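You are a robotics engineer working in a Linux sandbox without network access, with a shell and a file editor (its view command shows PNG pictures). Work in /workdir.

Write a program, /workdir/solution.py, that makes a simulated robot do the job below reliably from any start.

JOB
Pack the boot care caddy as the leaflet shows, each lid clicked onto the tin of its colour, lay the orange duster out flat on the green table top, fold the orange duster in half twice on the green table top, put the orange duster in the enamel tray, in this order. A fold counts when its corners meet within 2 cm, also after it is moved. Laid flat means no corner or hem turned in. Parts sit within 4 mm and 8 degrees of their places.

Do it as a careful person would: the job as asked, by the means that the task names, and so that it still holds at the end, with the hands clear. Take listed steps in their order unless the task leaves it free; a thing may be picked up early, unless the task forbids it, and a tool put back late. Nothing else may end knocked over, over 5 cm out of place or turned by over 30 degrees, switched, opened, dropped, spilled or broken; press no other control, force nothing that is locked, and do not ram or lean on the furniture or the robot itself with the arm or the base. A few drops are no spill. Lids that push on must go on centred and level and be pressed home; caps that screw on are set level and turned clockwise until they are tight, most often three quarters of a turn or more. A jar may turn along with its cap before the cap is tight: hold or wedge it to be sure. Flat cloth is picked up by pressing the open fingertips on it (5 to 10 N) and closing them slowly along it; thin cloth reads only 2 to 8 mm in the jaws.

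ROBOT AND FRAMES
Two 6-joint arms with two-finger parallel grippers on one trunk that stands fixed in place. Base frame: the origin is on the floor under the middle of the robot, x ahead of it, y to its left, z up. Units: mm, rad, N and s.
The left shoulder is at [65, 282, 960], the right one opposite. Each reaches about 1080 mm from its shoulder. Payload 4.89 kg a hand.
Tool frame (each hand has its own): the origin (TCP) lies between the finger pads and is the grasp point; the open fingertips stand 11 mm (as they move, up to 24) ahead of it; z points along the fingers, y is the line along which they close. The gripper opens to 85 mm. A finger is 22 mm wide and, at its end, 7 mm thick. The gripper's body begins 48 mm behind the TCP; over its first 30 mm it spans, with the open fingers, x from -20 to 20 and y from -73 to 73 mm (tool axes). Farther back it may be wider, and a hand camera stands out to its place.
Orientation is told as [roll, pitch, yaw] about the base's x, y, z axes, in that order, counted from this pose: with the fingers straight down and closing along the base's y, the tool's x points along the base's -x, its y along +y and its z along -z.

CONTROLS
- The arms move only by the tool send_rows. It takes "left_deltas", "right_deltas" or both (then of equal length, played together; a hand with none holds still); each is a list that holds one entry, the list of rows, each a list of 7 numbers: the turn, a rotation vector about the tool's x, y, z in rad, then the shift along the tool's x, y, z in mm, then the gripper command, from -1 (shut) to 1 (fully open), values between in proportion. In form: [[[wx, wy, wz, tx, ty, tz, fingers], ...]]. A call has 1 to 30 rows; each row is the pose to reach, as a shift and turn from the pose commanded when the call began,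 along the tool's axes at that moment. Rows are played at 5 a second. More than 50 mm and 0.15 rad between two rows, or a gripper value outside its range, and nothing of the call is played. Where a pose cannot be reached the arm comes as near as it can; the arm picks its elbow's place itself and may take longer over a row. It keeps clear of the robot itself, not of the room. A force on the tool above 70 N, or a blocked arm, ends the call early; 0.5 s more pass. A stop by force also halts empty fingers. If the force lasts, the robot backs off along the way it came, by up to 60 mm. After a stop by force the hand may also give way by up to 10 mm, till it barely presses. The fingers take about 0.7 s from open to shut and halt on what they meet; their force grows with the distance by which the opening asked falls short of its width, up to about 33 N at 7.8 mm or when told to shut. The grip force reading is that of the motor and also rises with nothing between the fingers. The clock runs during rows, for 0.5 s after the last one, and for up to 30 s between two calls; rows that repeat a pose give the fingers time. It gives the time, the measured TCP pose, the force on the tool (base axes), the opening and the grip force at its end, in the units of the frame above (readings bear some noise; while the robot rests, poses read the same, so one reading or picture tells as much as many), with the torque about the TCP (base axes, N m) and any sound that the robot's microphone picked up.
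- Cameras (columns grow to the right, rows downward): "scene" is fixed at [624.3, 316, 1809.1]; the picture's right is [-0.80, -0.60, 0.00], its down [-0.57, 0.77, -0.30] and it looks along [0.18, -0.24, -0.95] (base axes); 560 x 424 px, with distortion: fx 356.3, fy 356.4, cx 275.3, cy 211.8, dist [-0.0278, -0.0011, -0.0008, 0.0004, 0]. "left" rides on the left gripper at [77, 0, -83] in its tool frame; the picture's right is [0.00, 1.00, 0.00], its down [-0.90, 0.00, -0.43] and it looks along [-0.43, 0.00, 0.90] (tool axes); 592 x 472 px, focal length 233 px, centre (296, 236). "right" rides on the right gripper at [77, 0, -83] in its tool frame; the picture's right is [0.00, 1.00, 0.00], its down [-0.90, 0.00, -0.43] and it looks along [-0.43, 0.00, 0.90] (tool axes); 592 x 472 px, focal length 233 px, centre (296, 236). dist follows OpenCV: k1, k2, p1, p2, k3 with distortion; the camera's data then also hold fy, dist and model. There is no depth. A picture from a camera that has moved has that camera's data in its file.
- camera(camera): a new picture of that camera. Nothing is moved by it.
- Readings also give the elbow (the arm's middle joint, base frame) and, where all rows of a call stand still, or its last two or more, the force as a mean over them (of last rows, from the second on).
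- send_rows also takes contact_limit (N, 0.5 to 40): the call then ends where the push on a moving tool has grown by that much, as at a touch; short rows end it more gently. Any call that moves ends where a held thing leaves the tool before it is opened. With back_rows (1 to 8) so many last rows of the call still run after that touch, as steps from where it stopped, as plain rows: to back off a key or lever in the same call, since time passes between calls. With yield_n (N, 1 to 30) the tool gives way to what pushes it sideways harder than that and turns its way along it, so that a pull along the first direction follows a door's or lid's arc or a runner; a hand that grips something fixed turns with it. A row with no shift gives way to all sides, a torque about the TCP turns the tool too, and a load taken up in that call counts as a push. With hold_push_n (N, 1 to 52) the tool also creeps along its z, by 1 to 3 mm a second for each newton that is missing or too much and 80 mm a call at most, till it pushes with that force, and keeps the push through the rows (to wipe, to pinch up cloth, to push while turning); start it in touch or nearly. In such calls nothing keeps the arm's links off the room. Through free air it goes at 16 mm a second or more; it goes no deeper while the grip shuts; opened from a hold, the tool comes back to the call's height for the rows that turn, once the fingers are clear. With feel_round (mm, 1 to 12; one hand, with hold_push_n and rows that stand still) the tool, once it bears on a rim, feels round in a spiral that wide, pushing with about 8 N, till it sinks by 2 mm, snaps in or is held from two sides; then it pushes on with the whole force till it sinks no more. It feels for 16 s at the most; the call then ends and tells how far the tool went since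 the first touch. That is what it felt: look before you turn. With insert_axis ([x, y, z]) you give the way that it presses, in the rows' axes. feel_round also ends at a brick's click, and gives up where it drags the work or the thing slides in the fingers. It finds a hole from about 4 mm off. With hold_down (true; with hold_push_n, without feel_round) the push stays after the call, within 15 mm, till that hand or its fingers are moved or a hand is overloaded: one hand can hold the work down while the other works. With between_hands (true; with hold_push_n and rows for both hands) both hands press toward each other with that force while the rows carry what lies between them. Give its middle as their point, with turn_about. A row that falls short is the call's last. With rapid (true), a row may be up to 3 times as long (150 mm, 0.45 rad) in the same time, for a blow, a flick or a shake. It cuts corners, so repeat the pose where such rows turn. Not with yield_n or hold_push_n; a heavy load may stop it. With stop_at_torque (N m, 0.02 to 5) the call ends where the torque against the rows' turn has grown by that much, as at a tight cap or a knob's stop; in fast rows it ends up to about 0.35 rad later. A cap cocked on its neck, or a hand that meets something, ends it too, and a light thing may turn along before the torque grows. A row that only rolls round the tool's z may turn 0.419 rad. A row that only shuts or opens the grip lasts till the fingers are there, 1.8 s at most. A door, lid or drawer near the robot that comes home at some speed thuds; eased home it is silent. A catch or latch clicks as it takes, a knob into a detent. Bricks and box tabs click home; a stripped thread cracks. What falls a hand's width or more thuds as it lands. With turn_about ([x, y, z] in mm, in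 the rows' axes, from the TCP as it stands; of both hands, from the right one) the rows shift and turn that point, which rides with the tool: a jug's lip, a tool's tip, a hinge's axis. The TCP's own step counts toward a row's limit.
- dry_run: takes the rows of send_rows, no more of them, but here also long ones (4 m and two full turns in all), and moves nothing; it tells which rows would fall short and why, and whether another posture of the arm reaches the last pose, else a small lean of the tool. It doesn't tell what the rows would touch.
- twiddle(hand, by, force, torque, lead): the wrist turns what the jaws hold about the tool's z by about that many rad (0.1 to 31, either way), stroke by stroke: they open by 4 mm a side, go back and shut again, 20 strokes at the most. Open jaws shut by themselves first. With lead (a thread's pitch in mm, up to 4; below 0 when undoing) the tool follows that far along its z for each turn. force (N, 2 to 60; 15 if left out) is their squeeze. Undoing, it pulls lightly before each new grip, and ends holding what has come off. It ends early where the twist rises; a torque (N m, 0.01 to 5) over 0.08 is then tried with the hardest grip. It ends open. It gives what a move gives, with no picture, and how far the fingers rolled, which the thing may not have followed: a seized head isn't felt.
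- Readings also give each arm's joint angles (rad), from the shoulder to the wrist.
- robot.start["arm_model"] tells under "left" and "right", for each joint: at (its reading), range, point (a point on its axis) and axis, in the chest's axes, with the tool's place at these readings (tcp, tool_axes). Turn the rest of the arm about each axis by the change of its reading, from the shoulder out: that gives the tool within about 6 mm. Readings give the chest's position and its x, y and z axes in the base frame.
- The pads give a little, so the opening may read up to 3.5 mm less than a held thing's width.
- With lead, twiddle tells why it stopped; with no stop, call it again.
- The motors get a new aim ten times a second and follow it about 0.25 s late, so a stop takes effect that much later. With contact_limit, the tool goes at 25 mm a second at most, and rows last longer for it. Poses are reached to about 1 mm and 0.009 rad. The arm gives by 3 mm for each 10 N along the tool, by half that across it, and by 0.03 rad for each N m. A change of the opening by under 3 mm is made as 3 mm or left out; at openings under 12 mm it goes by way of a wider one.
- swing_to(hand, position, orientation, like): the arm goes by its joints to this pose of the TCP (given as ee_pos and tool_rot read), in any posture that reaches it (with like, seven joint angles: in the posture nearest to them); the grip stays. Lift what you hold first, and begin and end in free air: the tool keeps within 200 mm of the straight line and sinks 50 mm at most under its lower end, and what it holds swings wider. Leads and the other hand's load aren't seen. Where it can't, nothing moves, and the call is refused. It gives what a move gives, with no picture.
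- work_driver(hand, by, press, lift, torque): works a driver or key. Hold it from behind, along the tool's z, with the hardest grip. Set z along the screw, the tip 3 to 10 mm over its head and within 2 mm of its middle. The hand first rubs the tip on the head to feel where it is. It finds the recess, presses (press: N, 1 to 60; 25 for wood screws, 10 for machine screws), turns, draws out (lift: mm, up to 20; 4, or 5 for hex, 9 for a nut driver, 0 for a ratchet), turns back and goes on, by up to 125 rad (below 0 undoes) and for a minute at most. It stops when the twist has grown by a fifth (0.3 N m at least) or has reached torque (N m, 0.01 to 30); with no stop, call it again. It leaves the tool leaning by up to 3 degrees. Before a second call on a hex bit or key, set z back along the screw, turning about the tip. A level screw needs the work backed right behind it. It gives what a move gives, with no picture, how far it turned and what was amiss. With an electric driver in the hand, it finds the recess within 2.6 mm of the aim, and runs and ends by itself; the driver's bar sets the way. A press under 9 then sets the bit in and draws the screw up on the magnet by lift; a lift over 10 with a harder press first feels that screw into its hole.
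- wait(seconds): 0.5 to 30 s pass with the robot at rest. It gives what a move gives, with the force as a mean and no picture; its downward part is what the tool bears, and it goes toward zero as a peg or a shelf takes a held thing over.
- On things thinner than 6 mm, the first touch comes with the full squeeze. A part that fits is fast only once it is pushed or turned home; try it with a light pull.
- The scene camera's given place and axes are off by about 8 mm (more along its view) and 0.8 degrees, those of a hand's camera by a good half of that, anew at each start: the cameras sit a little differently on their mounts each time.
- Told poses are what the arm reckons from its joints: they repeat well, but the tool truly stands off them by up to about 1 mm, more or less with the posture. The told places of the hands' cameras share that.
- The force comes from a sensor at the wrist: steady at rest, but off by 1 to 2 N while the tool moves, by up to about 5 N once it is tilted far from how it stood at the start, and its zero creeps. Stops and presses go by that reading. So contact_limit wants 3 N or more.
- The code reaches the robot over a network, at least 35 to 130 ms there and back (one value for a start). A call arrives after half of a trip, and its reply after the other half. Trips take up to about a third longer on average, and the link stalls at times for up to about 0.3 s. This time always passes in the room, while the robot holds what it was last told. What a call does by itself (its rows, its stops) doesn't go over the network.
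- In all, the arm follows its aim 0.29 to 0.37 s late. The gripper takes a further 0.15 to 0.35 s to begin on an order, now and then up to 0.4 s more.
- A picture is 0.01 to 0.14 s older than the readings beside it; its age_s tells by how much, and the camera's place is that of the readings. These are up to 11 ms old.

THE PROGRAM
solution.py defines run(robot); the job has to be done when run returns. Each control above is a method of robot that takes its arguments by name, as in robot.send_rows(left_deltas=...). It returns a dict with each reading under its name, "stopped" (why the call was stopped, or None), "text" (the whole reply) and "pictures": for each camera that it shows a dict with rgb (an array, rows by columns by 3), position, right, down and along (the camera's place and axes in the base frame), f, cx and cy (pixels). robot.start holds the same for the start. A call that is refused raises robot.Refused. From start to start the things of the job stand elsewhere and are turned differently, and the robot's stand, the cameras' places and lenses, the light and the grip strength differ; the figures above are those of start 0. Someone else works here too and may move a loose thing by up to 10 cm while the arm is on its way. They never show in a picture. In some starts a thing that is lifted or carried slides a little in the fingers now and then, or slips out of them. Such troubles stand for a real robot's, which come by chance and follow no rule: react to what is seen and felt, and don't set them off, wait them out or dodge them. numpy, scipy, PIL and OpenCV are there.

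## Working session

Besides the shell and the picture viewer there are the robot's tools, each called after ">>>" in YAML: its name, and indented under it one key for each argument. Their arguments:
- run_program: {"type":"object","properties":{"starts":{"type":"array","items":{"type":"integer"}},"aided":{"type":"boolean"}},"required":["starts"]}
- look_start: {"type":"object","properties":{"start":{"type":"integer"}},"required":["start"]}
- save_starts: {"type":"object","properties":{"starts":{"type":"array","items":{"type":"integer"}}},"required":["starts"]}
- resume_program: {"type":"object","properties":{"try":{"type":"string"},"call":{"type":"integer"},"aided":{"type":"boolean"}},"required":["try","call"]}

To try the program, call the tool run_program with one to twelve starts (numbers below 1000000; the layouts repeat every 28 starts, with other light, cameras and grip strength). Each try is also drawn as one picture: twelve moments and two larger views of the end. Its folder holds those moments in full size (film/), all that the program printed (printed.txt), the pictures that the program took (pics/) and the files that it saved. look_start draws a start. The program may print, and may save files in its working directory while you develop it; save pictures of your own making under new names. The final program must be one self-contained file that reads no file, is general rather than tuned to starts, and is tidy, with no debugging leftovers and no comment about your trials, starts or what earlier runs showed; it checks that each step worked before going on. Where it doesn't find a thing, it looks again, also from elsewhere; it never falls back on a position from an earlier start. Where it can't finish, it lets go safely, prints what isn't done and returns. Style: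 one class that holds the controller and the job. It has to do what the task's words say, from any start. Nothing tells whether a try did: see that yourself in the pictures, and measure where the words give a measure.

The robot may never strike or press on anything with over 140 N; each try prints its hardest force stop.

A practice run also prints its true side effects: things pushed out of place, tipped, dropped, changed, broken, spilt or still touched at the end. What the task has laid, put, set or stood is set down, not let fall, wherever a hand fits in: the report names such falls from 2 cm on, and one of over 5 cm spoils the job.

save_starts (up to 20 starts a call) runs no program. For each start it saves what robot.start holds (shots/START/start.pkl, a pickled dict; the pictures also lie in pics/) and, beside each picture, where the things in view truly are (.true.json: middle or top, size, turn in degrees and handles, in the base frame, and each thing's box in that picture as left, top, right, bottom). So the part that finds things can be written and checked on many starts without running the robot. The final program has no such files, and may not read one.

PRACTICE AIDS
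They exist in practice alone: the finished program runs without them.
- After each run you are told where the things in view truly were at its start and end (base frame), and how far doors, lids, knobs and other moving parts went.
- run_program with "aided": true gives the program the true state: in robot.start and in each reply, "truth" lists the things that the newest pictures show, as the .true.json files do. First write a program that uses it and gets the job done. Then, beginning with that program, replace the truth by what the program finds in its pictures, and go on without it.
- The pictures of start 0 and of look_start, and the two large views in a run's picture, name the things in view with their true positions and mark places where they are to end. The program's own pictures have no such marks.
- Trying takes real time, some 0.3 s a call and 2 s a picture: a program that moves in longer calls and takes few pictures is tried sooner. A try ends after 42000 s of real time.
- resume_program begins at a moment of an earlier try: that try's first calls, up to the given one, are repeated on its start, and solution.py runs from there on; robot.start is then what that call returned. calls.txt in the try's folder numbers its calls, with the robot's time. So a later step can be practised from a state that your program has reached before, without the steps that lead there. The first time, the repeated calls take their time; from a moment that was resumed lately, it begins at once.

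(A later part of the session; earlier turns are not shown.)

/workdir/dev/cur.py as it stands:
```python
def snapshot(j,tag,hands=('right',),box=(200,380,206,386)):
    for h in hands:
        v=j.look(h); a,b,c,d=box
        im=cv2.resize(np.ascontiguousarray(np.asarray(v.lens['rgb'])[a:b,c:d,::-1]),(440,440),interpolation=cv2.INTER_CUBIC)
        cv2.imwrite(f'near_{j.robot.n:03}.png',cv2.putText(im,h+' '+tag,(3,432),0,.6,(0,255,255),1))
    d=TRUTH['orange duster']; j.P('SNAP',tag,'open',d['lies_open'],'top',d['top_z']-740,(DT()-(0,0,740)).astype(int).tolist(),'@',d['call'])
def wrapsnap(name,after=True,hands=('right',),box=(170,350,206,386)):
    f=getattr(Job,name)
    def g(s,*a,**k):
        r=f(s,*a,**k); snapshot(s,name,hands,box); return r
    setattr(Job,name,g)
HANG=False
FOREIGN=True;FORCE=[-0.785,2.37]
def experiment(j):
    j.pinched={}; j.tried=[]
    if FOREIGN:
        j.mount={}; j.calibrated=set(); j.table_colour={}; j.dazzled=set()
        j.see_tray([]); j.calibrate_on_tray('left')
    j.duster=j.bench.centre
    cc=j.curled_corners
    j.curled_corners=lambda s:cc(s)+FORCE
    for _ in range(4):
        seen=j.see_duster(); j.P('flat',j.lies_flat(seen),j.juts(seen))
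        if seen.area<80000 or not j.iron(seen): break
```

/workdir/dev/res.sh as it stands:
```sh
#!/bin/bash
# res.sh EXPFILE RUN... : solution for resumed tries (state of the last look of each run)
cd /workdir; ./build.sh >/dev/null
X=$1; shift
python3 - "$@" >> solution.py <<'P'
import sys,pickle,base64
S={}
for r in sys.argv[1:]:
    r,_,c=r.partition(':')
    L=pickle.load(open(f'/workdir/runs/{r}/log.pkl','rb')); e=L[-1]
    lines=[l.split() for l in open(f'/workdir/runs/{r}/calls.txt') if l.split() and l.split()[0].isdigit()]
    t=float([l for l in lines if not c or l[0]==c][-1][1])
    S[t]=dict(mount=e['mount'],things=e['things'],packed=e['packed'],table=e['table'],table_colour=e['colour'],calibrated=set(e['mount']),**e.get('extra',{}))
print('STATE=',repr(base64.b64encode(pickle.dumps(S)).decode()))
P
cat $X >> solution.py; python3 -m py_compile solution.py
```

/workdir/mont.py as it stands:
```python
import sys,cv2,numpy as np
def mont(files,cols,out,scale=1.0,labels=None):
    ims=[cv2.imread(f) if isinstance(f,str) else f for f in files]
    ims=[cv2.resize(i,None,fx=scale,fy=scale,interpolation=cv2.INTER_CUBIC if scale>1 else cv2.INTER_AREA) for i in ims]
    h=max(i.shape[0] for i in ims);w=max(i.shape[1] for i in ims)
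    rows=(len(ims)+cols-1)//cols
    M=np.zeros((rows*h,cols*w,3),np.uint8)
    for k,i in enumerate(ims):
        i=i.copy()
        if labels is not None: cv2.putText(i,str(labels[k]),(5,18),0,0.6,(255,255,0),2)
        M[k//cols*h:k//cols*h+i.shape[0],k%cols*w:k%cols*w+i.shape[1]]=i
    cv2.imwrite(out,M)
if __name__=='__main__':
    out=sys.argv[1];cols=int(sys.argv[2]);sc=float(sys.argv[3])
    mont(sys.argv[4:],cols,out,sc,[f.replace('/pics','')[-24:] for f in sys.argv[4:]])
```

```bash
cd /workdir && d=runs/110_start517; awk '$1+0>=285 || /^   \[(29|3|4)[0-9][0-9]? /' $d/dbg.txt | cut -c1-250 | head -70; sed -n '/    def carry/,/    def lay(/p;/def handholds/,/def frame/p' final_101.py; ls $d/*.png $d/pics/*.png | xargs -n1 basename | tr '\n' ' '; python3 mont.py dev/m.png 4 1 $(ls $d/cloth_*.png | tail -8)
```

```text
285 t=564 r=997 glided left tip [844.2 125.1 741.8] F [-2.   1.4  6. ] w 0.0 | right tip [766.8 -69.2 741. ] F [2.4 2.  5.7] w 0.0 |
289 t=573 r=1008 CLOTH area 47642 centre [805.4  29.2] cut False open 0.54 top 770.0 [[865, 169, 746], [816, 186, 741], [759, 60, 742], [889, -109, 741]] @ 289
291 t=575 r=1010 CLOTH area 47513 centre [804.7  28.6] cut False open 0.54 top 770.0 [[865, 169, 746], [816, 186, 741], [759, 60, 742], [889, -109, 741]] @ 291
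291 t=575 r=1010 frame -44.6 267 263 area 52.8 fill 0.676 [ 93. 113.  90. 117.]  329
291 t=575 r=1010 ROUND done 0 open 0.54 top 30.0 pairs [ 52. 138. 152. 213. 279. 304.]
291 t=575 r=1010 steady 26.219173649056444 192.2149011447286
291 t=575 r=1010 stance {'left': (1, 5)} 4
295 t=582 r=1017 pressed left tip [870.1 -15.5 738.8] F [-0.8  0.7  4.4] w 46.3 | right tip [ 460.7 -420.  1007.6] F [ 0.5 -0.1 -0.8] w 0.0 |
296 t=586 r=1030 pinched left tip [870.1 -16.1 741.2] F [ 0.6 -0.4  5.6] w 2.4 | right tip [ 460.6 -420.  1007.6] F [ 0.2 -0.1 -0.9] w 0.0 |
298 t=592 r=1044 site 0.060509012019918665 [640 340] 99.92978815737327
300 t=600 r=1068 laid left tip [639.8 341.3 753.6] F [-0.8 -0.2  0.8] w 2.4 | right tip [ 460.8 -420.  1007.6] F [ 0.4  0.2 -0.5] w 0.0 |
300 t=600 r=1068 give way [ 0. -0.  0.] (np.True_, np.float64(110.0)) (np.True_, np.float64(110.0))
303 t=605 r=1084 CLOTH area 14981 centre [617.1 273.9] cut False open 0.18 top 768.0 [[671, 201, 741], [569, 263, 547], [531, 268, 546], [606, 266, 751]] @ 303
303 t=605 r=1084 give way [-3.5  3.5  0. ] (np.True_, np.float64(60.90459539693727)) (np.True_, np.float64(22.15818680211983))
304 t=607 r=1091 stance {'right': (2, 0)} 1
308 t=614 r=1110 pressed left tip [639.5 340.7 753.5] F [-0.6  0.   0.9] w 2.4 | right tip [574.4 214.8 736.3] F [-0.1 -0.1 -0.6] w 40.5 |
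309 t=617 r=1120 pinched left tip [639.5 340.7 753.5] F [-0.4  0.   0.9] w 2.4 | right tip [574.1 234.3 722.8] F [ 0.2 -0.1  0.3] w 0.0 |
312 t=622 r=1136 stance {'right': (2, 0)} 1
316 t=629 r=1154 pressed left tip [639.5 340.8 753.5] F [-0.6 -0.2  0.9] w 2.4 | right tip [574.6 218.7 731.7] F [ 0.1 -0.4  0.2] w 48.0 |
317 t=632 r=1165 pinched left tip [639.5 340.8 753.5] F [-0.6 -0.1  1.1] w 2.4 | right tip [574.1 242.4 700.2] F [0.  0.1 0. ] w 0.0 |
320 t=638 r=1182 stance {'right': (92, 0)} 1
324 t=646 r=1204 pressed left tip [639.4 340.7 753.6] F [-0.5  0.   0.8] w 2.4 | right tip [575.  218.8 737.2] F [ 0.1 -0.3  5.7] w 48.4 |
325 t=650 r=1216 pinched left tip [639.5 340.7 753.5] F [-0.7  0.1  0.9] w 2.4 | right tip [573.7 218.7 725.3] F [0.2 0.1 0. ] w 0.0 |
328 t=655 r=1231 stance {'right': (2, 0)} 1
332 t=664 r=1255 pressed left tip [639.5 340.7 753.5] F [-0.5  0.   0.7] w 2.4 |
333 t=669 r=1271 pinched left tip [639.5 340.7 753.5] F [-0.6  0.   0.8] w 2.4 | right tip [572.2 267.  683.6] F [-0.2  0.2 -0.7] w 0.0 |
336 t=674 r=1290 TROUBLE the duster's corner was not caught 0 ['finish_duster', 'flatten', 'take_hem', 'pinch_trailing']
342 t=686 r=1305 CLOTH None open 0.21 top 55.0 [[642, 250, 1], [563, 260, 11], [483, 406, 1], [553, 283, 6]] @ 342
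359 t=709 r=1325 CLOTH None open 0.21 top 55.0 [[642, 250, 1], [563, 260, 11], [483, 406, 1], [553, 283, 6]] @ 359
366 t=719 r=1333 TROUBLE the duster is not to be seen 0 ['finish_duster', 'see_duster']
369 t=726 r=1338 CLOTH None open 0.21 top 55.0 [[642, 250, 1], [563, 260, 11], [483, 406, 1], [553, 283, 6]] @ 369
382 t=745 r=1355 CLOTH None open 0.21 top 55.0 [[642, 250, 1], [563, 260, 11], [483, 406, 1], [553, 283, 6]] @ 382
392 t=758 r=1366 TROUBLE the duster is not to be seen 0 ['finish_duster', 'see_duster']
395 t=765 r=1371 CLOTH None open 0.21 top 55.0 [[642, 250, 1], [563, 260, 11], [483, 406, 1], [553, 283, 6]] @ 395
419 t=800 r=1401 CLOTH None open 0.21 top 55.0 [[642, 250, 1], [563, 260, 11], [483, 406, 1], [553, 283, 6]] @ 419
419 t=800 r=1401 TROUBLE the duster is not to be seen 0 ['finish_duster', 'see_duster']
    def carry_height(self, name, goal):
        """The level of a carried part's foot that takes it and the hand over all that stands on its way."""
        start, level = self.pose(self.packer)[0], TABLE + 62
        for other, (position, _) in self.things.items():
            gap = min(np.linalg.norm((start + share * (goal - start) - position)[:2])
                      for share in np.linspace(0, 1, 30))
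            if other != name and gap < 130:
                level = max(level, position[2] + SIZE[shape_of(other)][2] + 12)
        return level

    def see_in_hand(self, view, name, held):
        """Where a held part sits in the tool's frame, as it may have slid or tipped between the pads."""
        tool = self.pose(self.packer)
        expected = compose(tool, held)
        lengthwise, closing, upright = expected[1].T

        def shift(direction, size):
            return (*size * direction, 0, 0, 0)

        def tip(size):
            return (*np.cross(upright * SIZE[shape_of(name)][2], size * closing), *size * closing)

        firm = self.fit(view, name, expected, [shift(lengthwise, 2.5)], slight=[shift(closing, 2)])
        loose = [self.fit(view, name, expected, [shift(lengthwise, size), shift(upright, size), tip(0.03 * size)],
                          slight=[shift(closing, 2)]) for size in (3, 7, 14)]
        fit = min(filter(None, loose), key=lambda fit: fit.error, default=None)
        if firm and (fit is None or firm.error < fit.error + (0.35 if name == "black brush" else 0.15)):
            fit = firm
        return compose(invert(tool), fit.pose) if fit and fit.support > 0.6 else None

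    def see_caddy(self, view, others):
        """Brings the caddy's pose up to date from a view; tells how far it had moved."""
        before = self.things[CADDY]
        fit = self.fit(view, CADDY, before, self.level_freedoms("caddy", 6), others)
        if not fit or fit.support < 0.7:
            fit = self.detect(view, [CADDY], before[0], 260).get(CADDY)
        if not fit or fit.support < 0.7:
            return None
        self.things[CADDY] = fit.pose
        self.things.update({name: self.seat(name) for name in self.packed})
        return np.linalg.norm(fit.pose[0] - before[0]) + 100 * np.linalg.norm(fit.pose[1][:, 0] - before[1][:, 0])

    def over_seat(self, name, plan, held, height):
        """The tool pose that has a held part's foot so high over its seat, as upright as the arm can make it."""
        position, axes = self.seat(name)
        planned = axes @ plan.put.twist @ plan.hold[1]
        tipped = Rotation.from_matrix(axes @ plan.put.twist @ held[1].T @ planned.T).as_rotvec()
        for share in (1, 0.75, 0.5, 0.25, 0) if np.linalg.norm(tipped) > 0.05 else (0,):
            tool = turn(share * tipped) @ planned
            pose = position - tool @ held[0], tool
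            if self.reaches(self.packer, raised(pose, 20)):
                break
        return raised(pose, height)

    def sight_seat(self, name, plan, held):
        """Hovers over a part's seat until the caddy is seen to stand still; gives how the part is held."""
        hand = self.packer
        for _ in range(5):
            seat = self.seat(name)[0]
            over = self.over_seat(name, plan, held, TABLE + 62 - seat[2])
            level = self.carry_height(name, seat) + plan.hold[0][2]
            self.travel(hand, over, level, settle=2)
            for rise in (0, 70, 160):
                if rise:
                    self.move(hand, raised(over, rise), settle=2)
                if not self.holds(name):
                    return None
                view = self.look(hand)
                held = held if rise else self.see_in_hand(view, name, held) or held
                others = {other: pose for other, pose in self.things.items() if other != CADDY}
                moved = self.see_caddy(view, {**others, name: compose(self.pose(hand), held)})
                if moved is not None:
                    break
            if moved is None or moved < 12:
                break
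        return held

    def set_in(self, name, plan, held, insist):
        """Lowers a part held so into its seat; if it insists, it feels for the seat where the part meets the rim."""
        hand, home = self.packer, self.over_seat(name, plan, held, 0)
        depth = 8 if shape_of(name) == "lid" else 14

        def proud():
            return self.pose(hand)[0][2] - home[0][2] > depth / 2

        for _ in range(2):
            self.move(hand, raised(home, depth + 4 + 14 * abs(plan.put.roll)), settle=1)
        self.move(hand, raised(home, -3), contact_limit=6)
        if insist and proud() and self.holds(name):
            self.press(hand, 10, 3)
        if insist and proud() and self.holds(name):
            self.press(hand, 12, 5, feel_round=5)
            self.move(hand, raised(self.pose(hand), home[0][2] - 3 - self.pose(hand)[0][2]), contact_limit=6)
        if proud():
            self.move(hand, raised(self.pose(hand), 8))
        return not proud()

    def put(self, name, plan):
        """Carries the held part to its seat, sets it in and lets go. A part that seems to have slid in the fingers
        is first tried as it was taken, and one that will not go in is set back on the table."""
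        hand, shape = self.packer, shape_of(name)
        held = taken = invert(plan.hold)
        origin = self.things.pop(name)
        for attempt in range(3):
            held = self.sight_seat(name, plan, held)
            if held is None:
                self.things[name] = at(self.pose(hand)[0], TABLE), origin[1]
                return False
            slid = np.linalg.norm(held[0] - taken[0])
            guesses = [(held, True)]
            if slid > 2.5 and not attempt:
                guesses = [(taken, False), (held, True)] if slid < 10 else [(taken, True)]
            seated = any(self.set_in(name, plan, *guess) for guess in guesses)
            if seated:
                break
        else:
            self.things[name], above = origin, raised(plan.take.tool, 20)
            self.travel(hand, above, self.carry_height(name, origin[0]) + plan.hold[0][2], settle=1)
            self.move(hand, raised(above, -30), contact_limit=5)
        self.grip(hand, 2 * SIZE[shape][1] + np.clip(3 + plan.put.room, 5, 10))
        self.move(hand, raised(self.pose(hand), 30 if shape == "lid" else 60))
        return seated

    def touch_top(self, name, plan):
        """Sets the shut fingertips on a part in its seat; gives the pose at which they would meet it if it were
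        home."""
        hand, axes = self.packer, self.over_seat(name, plan, invert(plan.hold), 0)[1]
        lowest = fingertip(0) * axes[:, 2] - 9 * np.clip(10 * axes[2, 0], -1, 1) * axes[:, 0]
        top = self.seat(name)[0] + (SIZE[shape_of(name)][2] + 6 * abs(axes[2, 1])) * UP - lowest, axes
        self.move(hand, raised(top, 25), opening=0, settle=3)
        self.move(hand, raised(top, -3), contact_limit=5)
        return top

    def lies_low(self, name, plan):
        """Feels whether a part lies at the bottom of its seat."""
        top = self.touch_top(name, plan)
        low = self.pose(self.packer)[0][2] < top[0][2] + 2.5
        self.move(self.packer, raised(top, 50))
        return low

    def click(self, name, plan):
        """Presses a lid home on its tin with the shut fingertips."""
        top = self.touch_top(name, plan)
        for _ in range(2):
            if not self.snapped():
                self.press(self.packer, 52, 8)
        self.move(self.packer, raised(top, 50))
        return self.snapped()

    def snapped(self):
        return any("snap" in sound or "click" in sound for sound in self.heard)

    def sits(self, name):
        """Looks whether a part stands in its seat, from other sides if the first leaves doubt."""
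        others = {other: pose for other, pose in self.things.items() if other != CADDY}
        edges, colour = {"tin": (0.85, 0.3), "lid": (0.85, 0.7), "brush": (0.65, 0.9),
                         "bottle": (0.5, 0.7)}[shape_of(name)]
        for twist in (0.0, 0.9, -0.9):
            view = self.look_at(self.packer, self.seat(name)[0] + 20 * UP, 190, twist, opening=85)
            self.see_caddy(view, {**others, name: self.seat(name)})
            seat = self.seat(name)
            fit = self.fit(view, name, seat, self.level_freedoms(shape_of(name), 2), others)
            if (fit and fit.support > edges and np.linalg.norm(fit.pose[0] - seat[0]) < 5
                    and self.colour_match(view, name, fit.pose, others) > colour):
                return True
        return False

    def pack(self, name):
        """Packs one part and tells whether it did. One that was felt to go in but is not seen there counts
        as packed only if it is nowhere on the table."""
        felt = False
        for _ in range(9):
            last = self.things.get(name, self.things[CADDY])[0]
            plan = self.take(name)
            if not plan and not self.retrieve(name, last):
                if not felt:
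                    return False
                print(f"The {name} went into its seat but could not be made out there.")
                break
            self.heard.clear()
            felt = plan and (self.put(name, plan) or self.sits(name))
            if felt and shape_of(name) == "lid":
                felt = self.click(name, plan) or self.click(name, plan)
            if felt and shape_of(name) == "brush":
                felt = self.lies_low(name, plan)
            if felt and self.sits(name):
                break
        else:
            return False
        self.packed.append(name)
        self.things[name] = self.seat(name)
        return True

    # ---------------------------------------------------------------- retrieving a fallen part

    def look_round(self, place):
        """Pictures of a place from three sides."""
        bearing = self.posture(self.packer, (place, DOWNWARD))[1]
        return [self.look_at(self.packer, place - at(65 * toward(bearing + twist), 0), 240, twist, opening=85)
                for twist in (-1.7, 0.0, 1.7)]

    def evidence(self, view, look):
        """From -1 upward, how much each pixel of a view speaks for a part with this look."""
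        light, blue, kernel = np.log(view.image[..., 1]), np.log(view.image[..., 2]), np.ones((7, 7), np.uint8)
        if look == "ring":
            return 5 * ramp(cv2.morphologyEx(blue, cv2.MORPH_TOPHAT, kernel), 0.03, 0.15) * ramp(blue, -0.1, 0.1) - 1
        ground = np.maximum(self.likeness(view.tone, "table"), self.likeness(view.tone, "cloth"))
        stripes = cv2.blur(cv2.morphologyEx(light, cv2.MORPH_BLACKHAT, kernel), (5, 5))
        dark_stripes = ramp(stripes, 0.08, 0.18) * ramp(cv2.blur(light, (5, 5)), -0.3, -0.6)
        if look == "black bristles":
            likeness = dark_stripes * (1 - ground / 2)
        elif look == "white bristles":
            likeness = ramp(stripes, 0.02, 0.06) * ramp(cv2.blur(light, (5, 5)), -0.7, -0.3) * (1 - ground)
        elif look == "plain black":
            likeness = self.likeness(view.tone, "black") * (1 - dark_stripes)
< truncated lines 252-791 >
... contact_limit=6)
        self.play({hand: [(*self.pose(hand), opening)] * 4 for hand in spots}, hold_push_n=min(force, 6))
        return best[1]

    def rise(self, hands):
        self.play({hand: [(*self.within_reach(hand, raised(self.pose(hand), rise)), self.opening[hand])
                          for rise in (10, 25, 50, 85, 125)] for hand in hands})

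    def pinch(self, hand, place, inward, opening, drift, swing=0.0, twist=0.0, force=6.0, clear=20.0):
        """Pinches cloth with the fingers' row twisted so far from a direction. While they close, the hand drifts by
        a share of their way: at a half, the inner finger stays where it is. If it catches nothing, it rises
        again."""
        way = self.touch_down({hand: (place, toward(heading(inward) + twist), swing)}, opening, force, clear)[hand]
        drift = drift * at(inward, 0)
        if self.gap({hand: (way.pose[0] + opening * drift, way.pose[1])}) < 16:
            drift = np.zeros(3)
        for _ in range(6):
            opening, (position, axes) = min(opening, self.width(hand)), self.pose(hand)
            widths = [*np.arange(opening, 2.5, -4.0)[1:], 0, 0, 0]
            if not self.play({hand: [(position + (opening - width) * drift, axes, width) for width in widths]},
                             hold_push_n=force):
                break
        self.pinched[hand] = way.flip * np.pi / 2 + twist
        if not 1.4 < self.width(hand) < 25:
            self.play({hand: [(*raised(self.pose(hand), 8), 0.0)]})
            self.let_go([hand])
        return hand in self.pinched

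    def check_grip(self):
        if any(self.width(hand) < 0.7 for hand in self.pinched):
            raise RuntimeError("the duster is not in the fingers")

    def inward(self, hand):
        """The heading from a pinching hand into the cloth."""
        return split(self.pose(hand)[1])[1] - self.pinched[hand]

    def let_go(self, hands):
        self.play({hand: [(*self.pose(hand), opening) for opening in (15.0, 30.0, 40.0, 40.0, 40.0)] for hand in hands})
        for hand in hands:
            del self.pinched[hand]
        self.rise(hands)

    def carry(self, *stations, **options):
        """Leads the pinching hands through stations: {hand: (place, heading of the pinch)}. They turn as far
        as the wrists allow, and two hands lean away from each other as far as the arms need."""
        yaws, full = {hand: split(self.pose(hand)[1])[1] for hand in stations[0]}, []
        neutral = {}
        for hand, yaw in yaws.items():
            _, bearing, roll, _ = self.posture(hand, (self.tip(hand), tool_axes(yaw)))
            neutral[hand] = yaw + roll - bearing
        for station in stations:
            for hand, (place, inward) in station.items():
                middle = neutral[hand] + self.posture(hand, (place, DOWNWARD))[1]
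                yaws[hand] = np.clip(yaws[hand] + wrap(inward + self.pinched[hand] - yaws[hand]), middle - 2.7,
                                     middle + 2.7)
            leans = dict.fromkeys(station, np.zeros(3))
            for lean in np.arange(0, 0.6, 0.06) if len(station) == 2 else ():
                apart = heading(station["left"][0] - station["right"][0])
                leans = {hand: pointing(apart, -side * lean) for hand, side in SIDE.items()}
                if self.gap({hand: self.leaned(hand, station[hand][0], turn(leans[hand]) @ tool_axes(yaws[hand]))
                             for hand in SIDE}) > 30:
                    break
            full.append({hand: (place, yaws[hand], leans[hand]) for hand, (place, _) in station.items()})
        stopped = self.sweep(*full, **options)
        self.check_grip()
        if stopped and "contact_limit" not in options:
            raise RuntimeError(stopped)
        return stopped

    def span(self):
        return (self.tip("left") - self.tip("right"))[:2] if len(self.pinched) == 2 else np.zeros(2)

    def hang(self, place, height, across, inwards):
        """Lifts the duster so high and takes it to a place, with the line from the right hand to the left one
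        heading across, and the pinches on these headings."""
        hands, span = list(self.pinched), self.span()
        middle, half = np.mean([self.tip(hand)[:2] for hand in hands], 0), np.linalg.norm(span) / 2
        swing = wrap(across - heading(span)) if half else 0.0
        before = {hand: self.inward(hand) for hand in hands}
        turns = {hand: swing + (wrap(inwards[hand] - swing - before[hand]) if hand in inwards else 0) for hand in hands}

        def station(share, level):
            centre, arm = middle + share * (place - middle), half * toward(heading(span) + share * swing)
            return {hand: (at(centre + SIDE[hand] * arm, TABLE + level), before[hand] + share * turns[hand])
                    for hand in hands}

        self.carry(station(0, 100), step=20)
        self.carry(*[station(share, height) for share in np.linspace(0, 1, 5)], settle=2)

    def lay(self, origin, direction, course, slack=0.0):
    def handholds(self, hand, seen, attempt):
        """Places to pinch the duster, with the direction of the fingers' row: a third of the way along
        a hem where a corner lies open, else at the tips of the heap."""
        corners = sorted(self.corners(seen.rim), key=lambda corner: np.linalg.norm(corner.tip - self.bench.edge))
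        holds = []
        for corner, way in itertools.product(corners, (1, -1)) if attempt % 3 else ():
            hem = seen.rim[(corner.index + way * np.arange(120)) % len(seen.rim)] - corner.tip
            inward = way * toward(heading(hem[-1]) + np.pi / 2)
            if abs(corner.angle - np.pi / 2) < 0.25 and abs(hem @ inward).max() < 7:
                holds.append((corner.tip + 95 * unit(hem[-1]) + 22 * inward, unit(hem[-1]), 0.0))
        holds += [(corner.tip + 42 * corner.inward, corner.inward, 0.5)
                  for corner in corners if self.outside_tray(corner.tip) > 20]
        holds.append((seen.centre, self.bench.aside, 0.0))
        return [hold for hold in holds
                if self.stances(hand, *hold[:2], 0.0, 46) and (hold[0] - self.bench.edge) @ self.bench.ahead > 30]

    def steady_tray(self, hand, seen, place):
        """Holds the tray down where the duster may have caught on its rim, if that leaves the other hand
        room at a place; tells whether it does."""
        tray = self.things[TRAY][0]
        outward = unit((tray - self.shoulder(hand))[:2])
        spot, stance = tray[:2] - 25 * outward, (heading(outward), pointing(heading(outward), 0.55))
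        poses = {hand: self.leaned(hand, at(spot, TABLE), turn(stance[1]) @ tool_axes(stance[0]))}
        gap = min(self.gap({**poses, OTHER[hand]: self.leaned(OTHER[hand], at(place, TABLE + height), DOWNWARD)})
                  for height in (0, 160))
        possible = gap > 35 and np.linalg.norm(tray - self.shoulder(hand)) < 1110 and not self.misses
        if self.outside_tray(seen.rim).min() > 15 or not possible:
            return False
        self.sweep({OTHER[hand]: (at(place + 40 * unit(place - spot), TABLE + 160), 0.0, np.zeros(3))}, step=45)
        self.sweep({hand: (at(spot - 50 * outward, TABLE + 146), *stance)}, {hand: (at(spot, TABLE + 26), *stance)},
                   opening=0, step=45, settle=1)
        self.sweep({hand: (at(spot, TABLE + 6), *stance)}, contact_limit=5)
        for force in (7, 30):
            self.press(hand, force, 3, hold_down=True)
        return True

    def lift_heap(self, seen, attempt):
        """Pinches the heaped duster and draws it up clear of the table; gives the hand."""
        hand = min(SIDE, key=lambda hand: np.linalg.norm(seen.centre - self.shoulder(hand)[:2]))
        self.park(OTHER[hand])
        holds = self.handholds(hand, seen, attempt)
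        if not holds:
            raise RuntimeError("the hands cannot get at the duster")
        place, along, drift = holds[attempt // 2 % len(holds)]
        steadied = self.steady_tray(OTHER[hand], seen, place)
        if not self.pinch(hand, place, along, 46, drift, clear=45):
            raise RuntimeError("the duster was not caught")
        place = self.tip(hand)
        self.carry({hand: (at(place, TABLE + 170), self.inward(hand))}, step=18)
        self.carry({hand: (at(place, TABLE + 400), self.inward(hand))})
        if steadied:
            self.move(OTHER[hand], raised(self.pose(OTHER[hand]), 60))
        self.park(OTHER[hand])
        return hand

    def trail(self, end, direction, length):
        """Drags out on the table a duster that hangs by up to length, until the hands are at the end."""
        self.lay(end, direction, [(-length - 70, length + 15), (10 - length, length - 35), (-20, 22), (0, 12)])
        self.duster = end - direction * length / 2

    def give_way(self, hand, place):
        """Leans a pinching hand so that the other one has room over a place."""
        tip, yaw = self.tip(hand), split(self.pose(hand)[1])[1]

        def worth(lean):
            pose = self.leaned(hand, tip, turn(lean) @ tool_axes(yaw))
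            gap = min(self.gap({hand: pose, OTHER[hand]: self.leaned(OTHER[hand], at(place, TABLE + height), DOWNWARD)})
                      for height in (0, 135))
            free = self.room(pose, 0, self.things) > 5 and self.gap({hand: pose}) > 15
            return free, min(gap, 110) - 20 * np.linalg.norm(lean)

        lean = max((pointing(angle, size) for angle in np.arange(8) * np.pi / 4 for size in (0, 0.25, 0.5)), key=worth)
        self.sweep({hand: (tip, yaw, lean)})

    def pinch_trailing(self, hand, expected, drags, swing):
        """With the other hand still holding, finds the corner that trails farthest behind the places from which
        the duster was dragged, and pinches it: lightly at first, for one layer, then harder and the other way across.
        Tells whether it did: a duster that already lies well open is left alone."""
        self.give_way(OTHER[hand], expected)
        seen = self.silhouette(self.look_at(hand, at(expected, TABLE), 300, opening=85), expected)
        if seen is None:
            raise RuntimeError("the duster's corner is not to be seen")
        if seen.area > 0.62 * SHEET ** 2:
            return False
        lags = np.linalg.norm(seen.rim[:, None] - drags, axis=-1)
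        corner = self.corner(seen.rim, np.argmax(lags.sum(1) + 3 * np.minimum(lags[:, 0], 150)))
        if np.linalg.norm(corner.tip - expected) > 50:
            self.give_way(OTHER[hand], corner.tip + 40 * corner.inward)
        for twist, opening, force in ((0, 40, 3.5), (0, 48, 6.0), (np.pi / 2, 48, 6.0), (0, 72, 6.0)):
            place = corner.tip + (18 + opening / 2) * corner.inward
            if not self.stances(hand, place, toward(heading(corner.inward) + twist), swing, opening):
                twist = np.pi / 2 - twist
            if self.pinch(hand, place, corner.inward, opening, 0.0 if twist else 0.5, swing, twist, force):
                return True
        raise RuntimeError("the duster's corner was not caught")

    def take_hem(self, seen, attempt):
        """Gets two neighbouring corners of the heaped duster into the hands, unless it opens out on the way.
        Dragged from any point, it trails a corner; dragged from that corner and that point, it trails the next.
        This goes on while a hand holds several layers."""
        older = self.lift_heap(seen, attempt)
        end, direction = self.site(patch((-340, -200), (-50, 50)), patch((-440, 30), (-100, 100)),
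                                   {older: [(0, 0), (-400, 0)], OTHER[older]: [(-280, 0)]}, SIDE[older] * 1.3)
        self.carry({older: (at(end - 420 * direction, TABLE + 390), self.inward(older))}, settle=2)
        self.trail(end, direction, 350)
        if not self.pinch_trailing(OTHER[older], end - 280 * direction, [end], 0.0):
            return False
        for lap in range(4):
            side = SIDE[older]
            direction = self.bench.facing - (0.6 if lap else 0.4) * side
            end = self.bench.centre + 80 * toward(direction)
            self.hang(end - 315 * toward(direction), 285, direction + np.pi / 2, {})
            self.trail(end, toward(direction), 245)
            drags = [self.tip(OTHER[older])[:2], self.tip(older)[:2]]
            self.let_go([older])
            if not self.pinch_trailing(older, drags[0] - 230 * toward(direction - 0.5 * side), drags, -0.5 * side):
                return False
            older = OTHER[older]
            if self.width(older) < 2.9 and self.width(OTHER[older]) < (2.9 if lap < 2 else 3.7):
                break
        return True

    def spread(self):
        """Stretches the duster between two neighbouring corners and lays it out toward the robot."""
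        forward, leftward = toward(self.bench.facing), toward(self.bench.facing + np.pi / 2)
        place, length = self.bench.centre + 118 * forward, SHEET - 50
        self.hang(place, length + 45, heading(leftward),
                  {hand: heading(-side * leftward) for hand, side in SIDE.items()})
        self.carry({hand: (at(place + side * 115 * leftward, TABLE + length + 45), self.inward(hand))
                    for hand, side in SIDE.items()}, contact_limit=4)
        self.lay(place, forward, [(0, length + 12), (-90, length - 45), (-220, 22)], slack=6)
        self.let_go(list(SIDE))
        self.duster = self.bench.centre

    # ---------------------------------------------------------------- smoothing the duster

    def frame(self, seen):
cloth_175.png cloth_191.png cloth_203.png cloth_224.png cloth_239.png cloth_249.png cloth_259.png cloth_269.png cloth_279.png cloth_289.png cloth_291.png cloth_303.png film.png 000_left.png 000_right.png 000_scene.png 002_left.png 006_left.png 009_left.png 011_left.png 014_left.png 020_left.png 030_left.png 032_left.png 039_left.png 047_left.png 050_left.png 056_left.png 069_left.png 071_left.png 078_left.png 091_left.png 093_left.png 100_left.png 113_left.png 115_left.png 121_left.png 134_left.png 136_left.png 142_left.png 153_left.png 155_left.png 161_left.png 172_left.png 175_left.png 180_left.png 188_left.png 190_scene.png 192_right.png 194_right.png 196_right.png 198_right.png 202_left.png 204_left.png 207_right.png 226_right.png 240_left.png 263_right.png 279_left.png 290_left.png 301_left.png 312_left.png 323_left.png 334_left.png 336_left.png 349_right.png 390_left.png 393_right.png 394_scene.png 397_left.png 398_scene.png 400_left.png 401_scene.png 404_right.png 405_scene.png 407_right.png 410_left.png 411_scene.png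 413_left.png 414_scene.png 417_right.png 419_right.png 420_scene.png 423_left.png 424_scene.png 426_left.png 427_scene.png 430_right.png 432_right.png 433_scene.png 436_left.png 437_scene.png 439_left.png 440_scene.png 443_right.png 445_right.png 446_scene.png 449_left.png 450_scene.png 452_left.png 453_scene.png 456_right.png 457_scene.png 459_right.png 460_scene.png 463_left.png 464_scene.png 467_right.png 
```

View /workdir/dev/m.png

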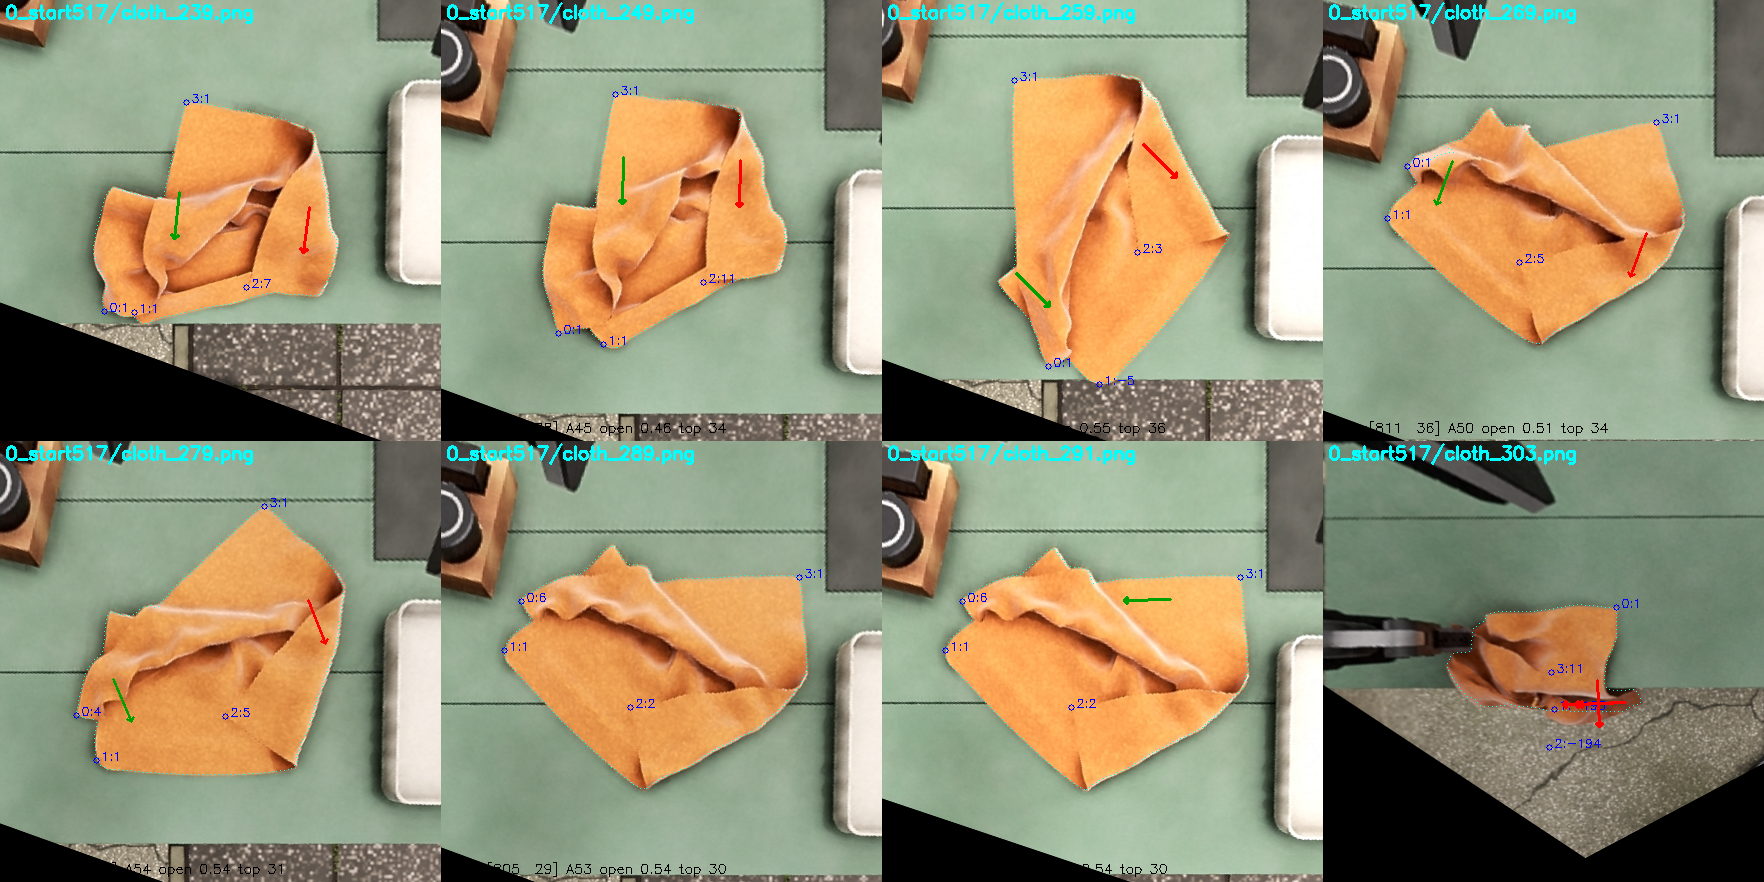

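```bash
cd /workdir && wc -l src/*.py && grep -n "    def " src/f_cloth.py
```

```text
   235 src/a_head.py
   222 src/b_motion.py
   260 src/c_vision.py
   166 src/d_survey.py
   284 src/e_caddy.py
   215 src/e_fallen.py
  1155 src/f_cloth.py
    19 src/y_run.py
   126 src/z_debug.py
  2682 total
4:    def orange(self, view, places, level):
20:    def silhouette(self, view, centre, level=2.0, least=10000):
41:    def spot_duster(self, views):
53:    def see_duster(self):
74:    def fit_tray(self, view, place, yaws):
86:    def see_tray(self, views):
107:    def calibrate_on_tray(self, hand):
122:    def outside_tray(self, places):
128:    def corner(rim, index):
142:    def outermost(self, seen, *directions):
149:    def corners(self, rim):
160:    def find_edge(self, views):
180:    def map_ground(self, views):
193:    def leeway(self, points):
199:    def site(self, lying, passing, hands, facing):
211:            def placed(points):
225:    def make_room(self):
243:    def choose_bench(self):
266:    def prepare_bench(self):
281:    def tip(self, hand):
286:    def leaned(self, hand, tip, axes):
299:    def sweep(self, *stations, step=35.0, opening=None, settle=0, **options):
319:    def stances(self, hand, place, inward, swing, opening):
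336:    def touch_down(self, spots, opening, force, clear=20.0, later=()):
355:        def above(height):
365:    def rise(self, hands):
369:    def pinch(self, hand, place, inward, opening, drift, swing=0.0, twist=0.0, force=6.0, clear=20.0):
391:    def check_grip(self):
395:    def inward(self, hand):
399:    def let_go(self, hands):
405:    def carry(self, *stations, **options):
432:    def span(self):
435:    def hang(self, place, height, across, inwards):
444:        def station(share, level):
452:    def lay(self, origin, direction, course, slack=0.0):
459:    def glide(self, places, pivot, course, force=5.0, apart=0.0):
494:    def handholds(self, hand, seen, attempt):
510:    def steady_tray(self, hand, seen, place):
531:    def lift_heap(self, seen, attempt):
550:    def trail(self, end, direction, length):
555:    def give_way(self, hand, place):
559:        def worth(lean):
570:    def pinch_trailing(self, hand, expected, drags, swing):
593:    def take_hem(self, seen, attempt):
619:    def spread(self):
634:    def frame(self, seen):
647:    def tips(seen, yaw, bluntest=31):
657:    def hem(self, seen, facing):
684:    def on_cloth(seen, place):
690:    def slack(seen, places):
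697:    def turn_round(self, seen, middle, swing, force=5.0, axis=None):
717:    def draw_in(self, seen, frame, hem, wiping=False):
727:    def wipe(self, seen, frame, hem):
731:    def turn_over(self, seen, frame, hem):
752:    def was_tried(self, facing, method):
755:    def remedies(self, seen):
770:    def smooth(self, seen):
795:    def lies_flat(self, seen, bluntest=26):
801:    def tauten(self, seen):
817:    def curled_corners(self, seen):
834:    def iron(self, seen):
857:    def square_up(self, seen):
861:    def flatten(self, seen):
875:    def juts(self, seen):
878:    def slide(self, seen, length, jut):
893:    def present(self, seen, length, jut):
904:    def jaw(hand, direction, lean, toe):
911:    def clasp(self, seen, toes, layers, most):
924:        def station(out, height, opening, inward):
934:        def lowest():
962:    def lead(self, holds, *course, **options):
970:    def raise_hem(self, seen, layers, most):
978:    def fold(self, seen, layers):
1014:    def fold_first(self, seen):
1022:    def tray_hand(self):
1025:    def loose_side(self, frame):
1029:    def fold_second(self, seen):
1041:    def stow(self, seen):
1051:        def station(origin, direction, along, height, lean):
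1059:        def over_tray(direction, *course):
1064:        def strain(direction):
1088:    def progress(self, seen, before):
1105:    def put_down(self):
1128:    def finish_duster(self):
```

```bash
cd /workdir && cat dev/ed.py; cat dev/x.sh; cat build.sh
```

```text
class Ed:
    def __init__(s,name): s.p=f'/workdir/src/{name}.py'; s.s=open(s.p).read()
    def swap(s,name,new):
        """replace method `name` (up to the next method / decorator / section)"""
        import re
        i=s.s.index('\n    def '+name+'(')+1
        m=re.compile(r'\n(    def |    @|    # -----)').search(s.s,i+10)
        k=m.start()+1 if m else len(s.s)
        s.s=s.s[:i]+(new.strip('\n')+'\n\n' if new.strip() else '')+s.s[k:]; return s
    def rep(s,a,b):
        assert a in s.s,a
        s.s=s.s.replace(a,b); return s
    def save(s): open(s.p,'w').write(s.s)
    def loose(s,a,b):
        """replace ignoring whitespace differences"""
        import re
        p=r'\s+'.join(map(re.escape,a.split())); m=re.findall(p,s.s); assert len(m)==1,(len(m),a)
        s.s=re.sub(p,lambda m:b,s.s); return s
#!/bin/bash
# x.sh TEMPLATE RUN:call 'python assignments'
cd /workdir; (cat dev/lab2.py; echo "$3"; cat dev/$1.tmpl) > dev/cur.py; dev/res.sh dev/cur.py $2
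#!/bin/bash
cd /workdir
if [ "$1" = final ]; then cat src/[a-y]_*.py | grep -v '#DBG' > solution.py; else cat src/[a-z]_*.py > solution.py; fi
python3 -m py_compile solution.py && wc -l solution.py
```

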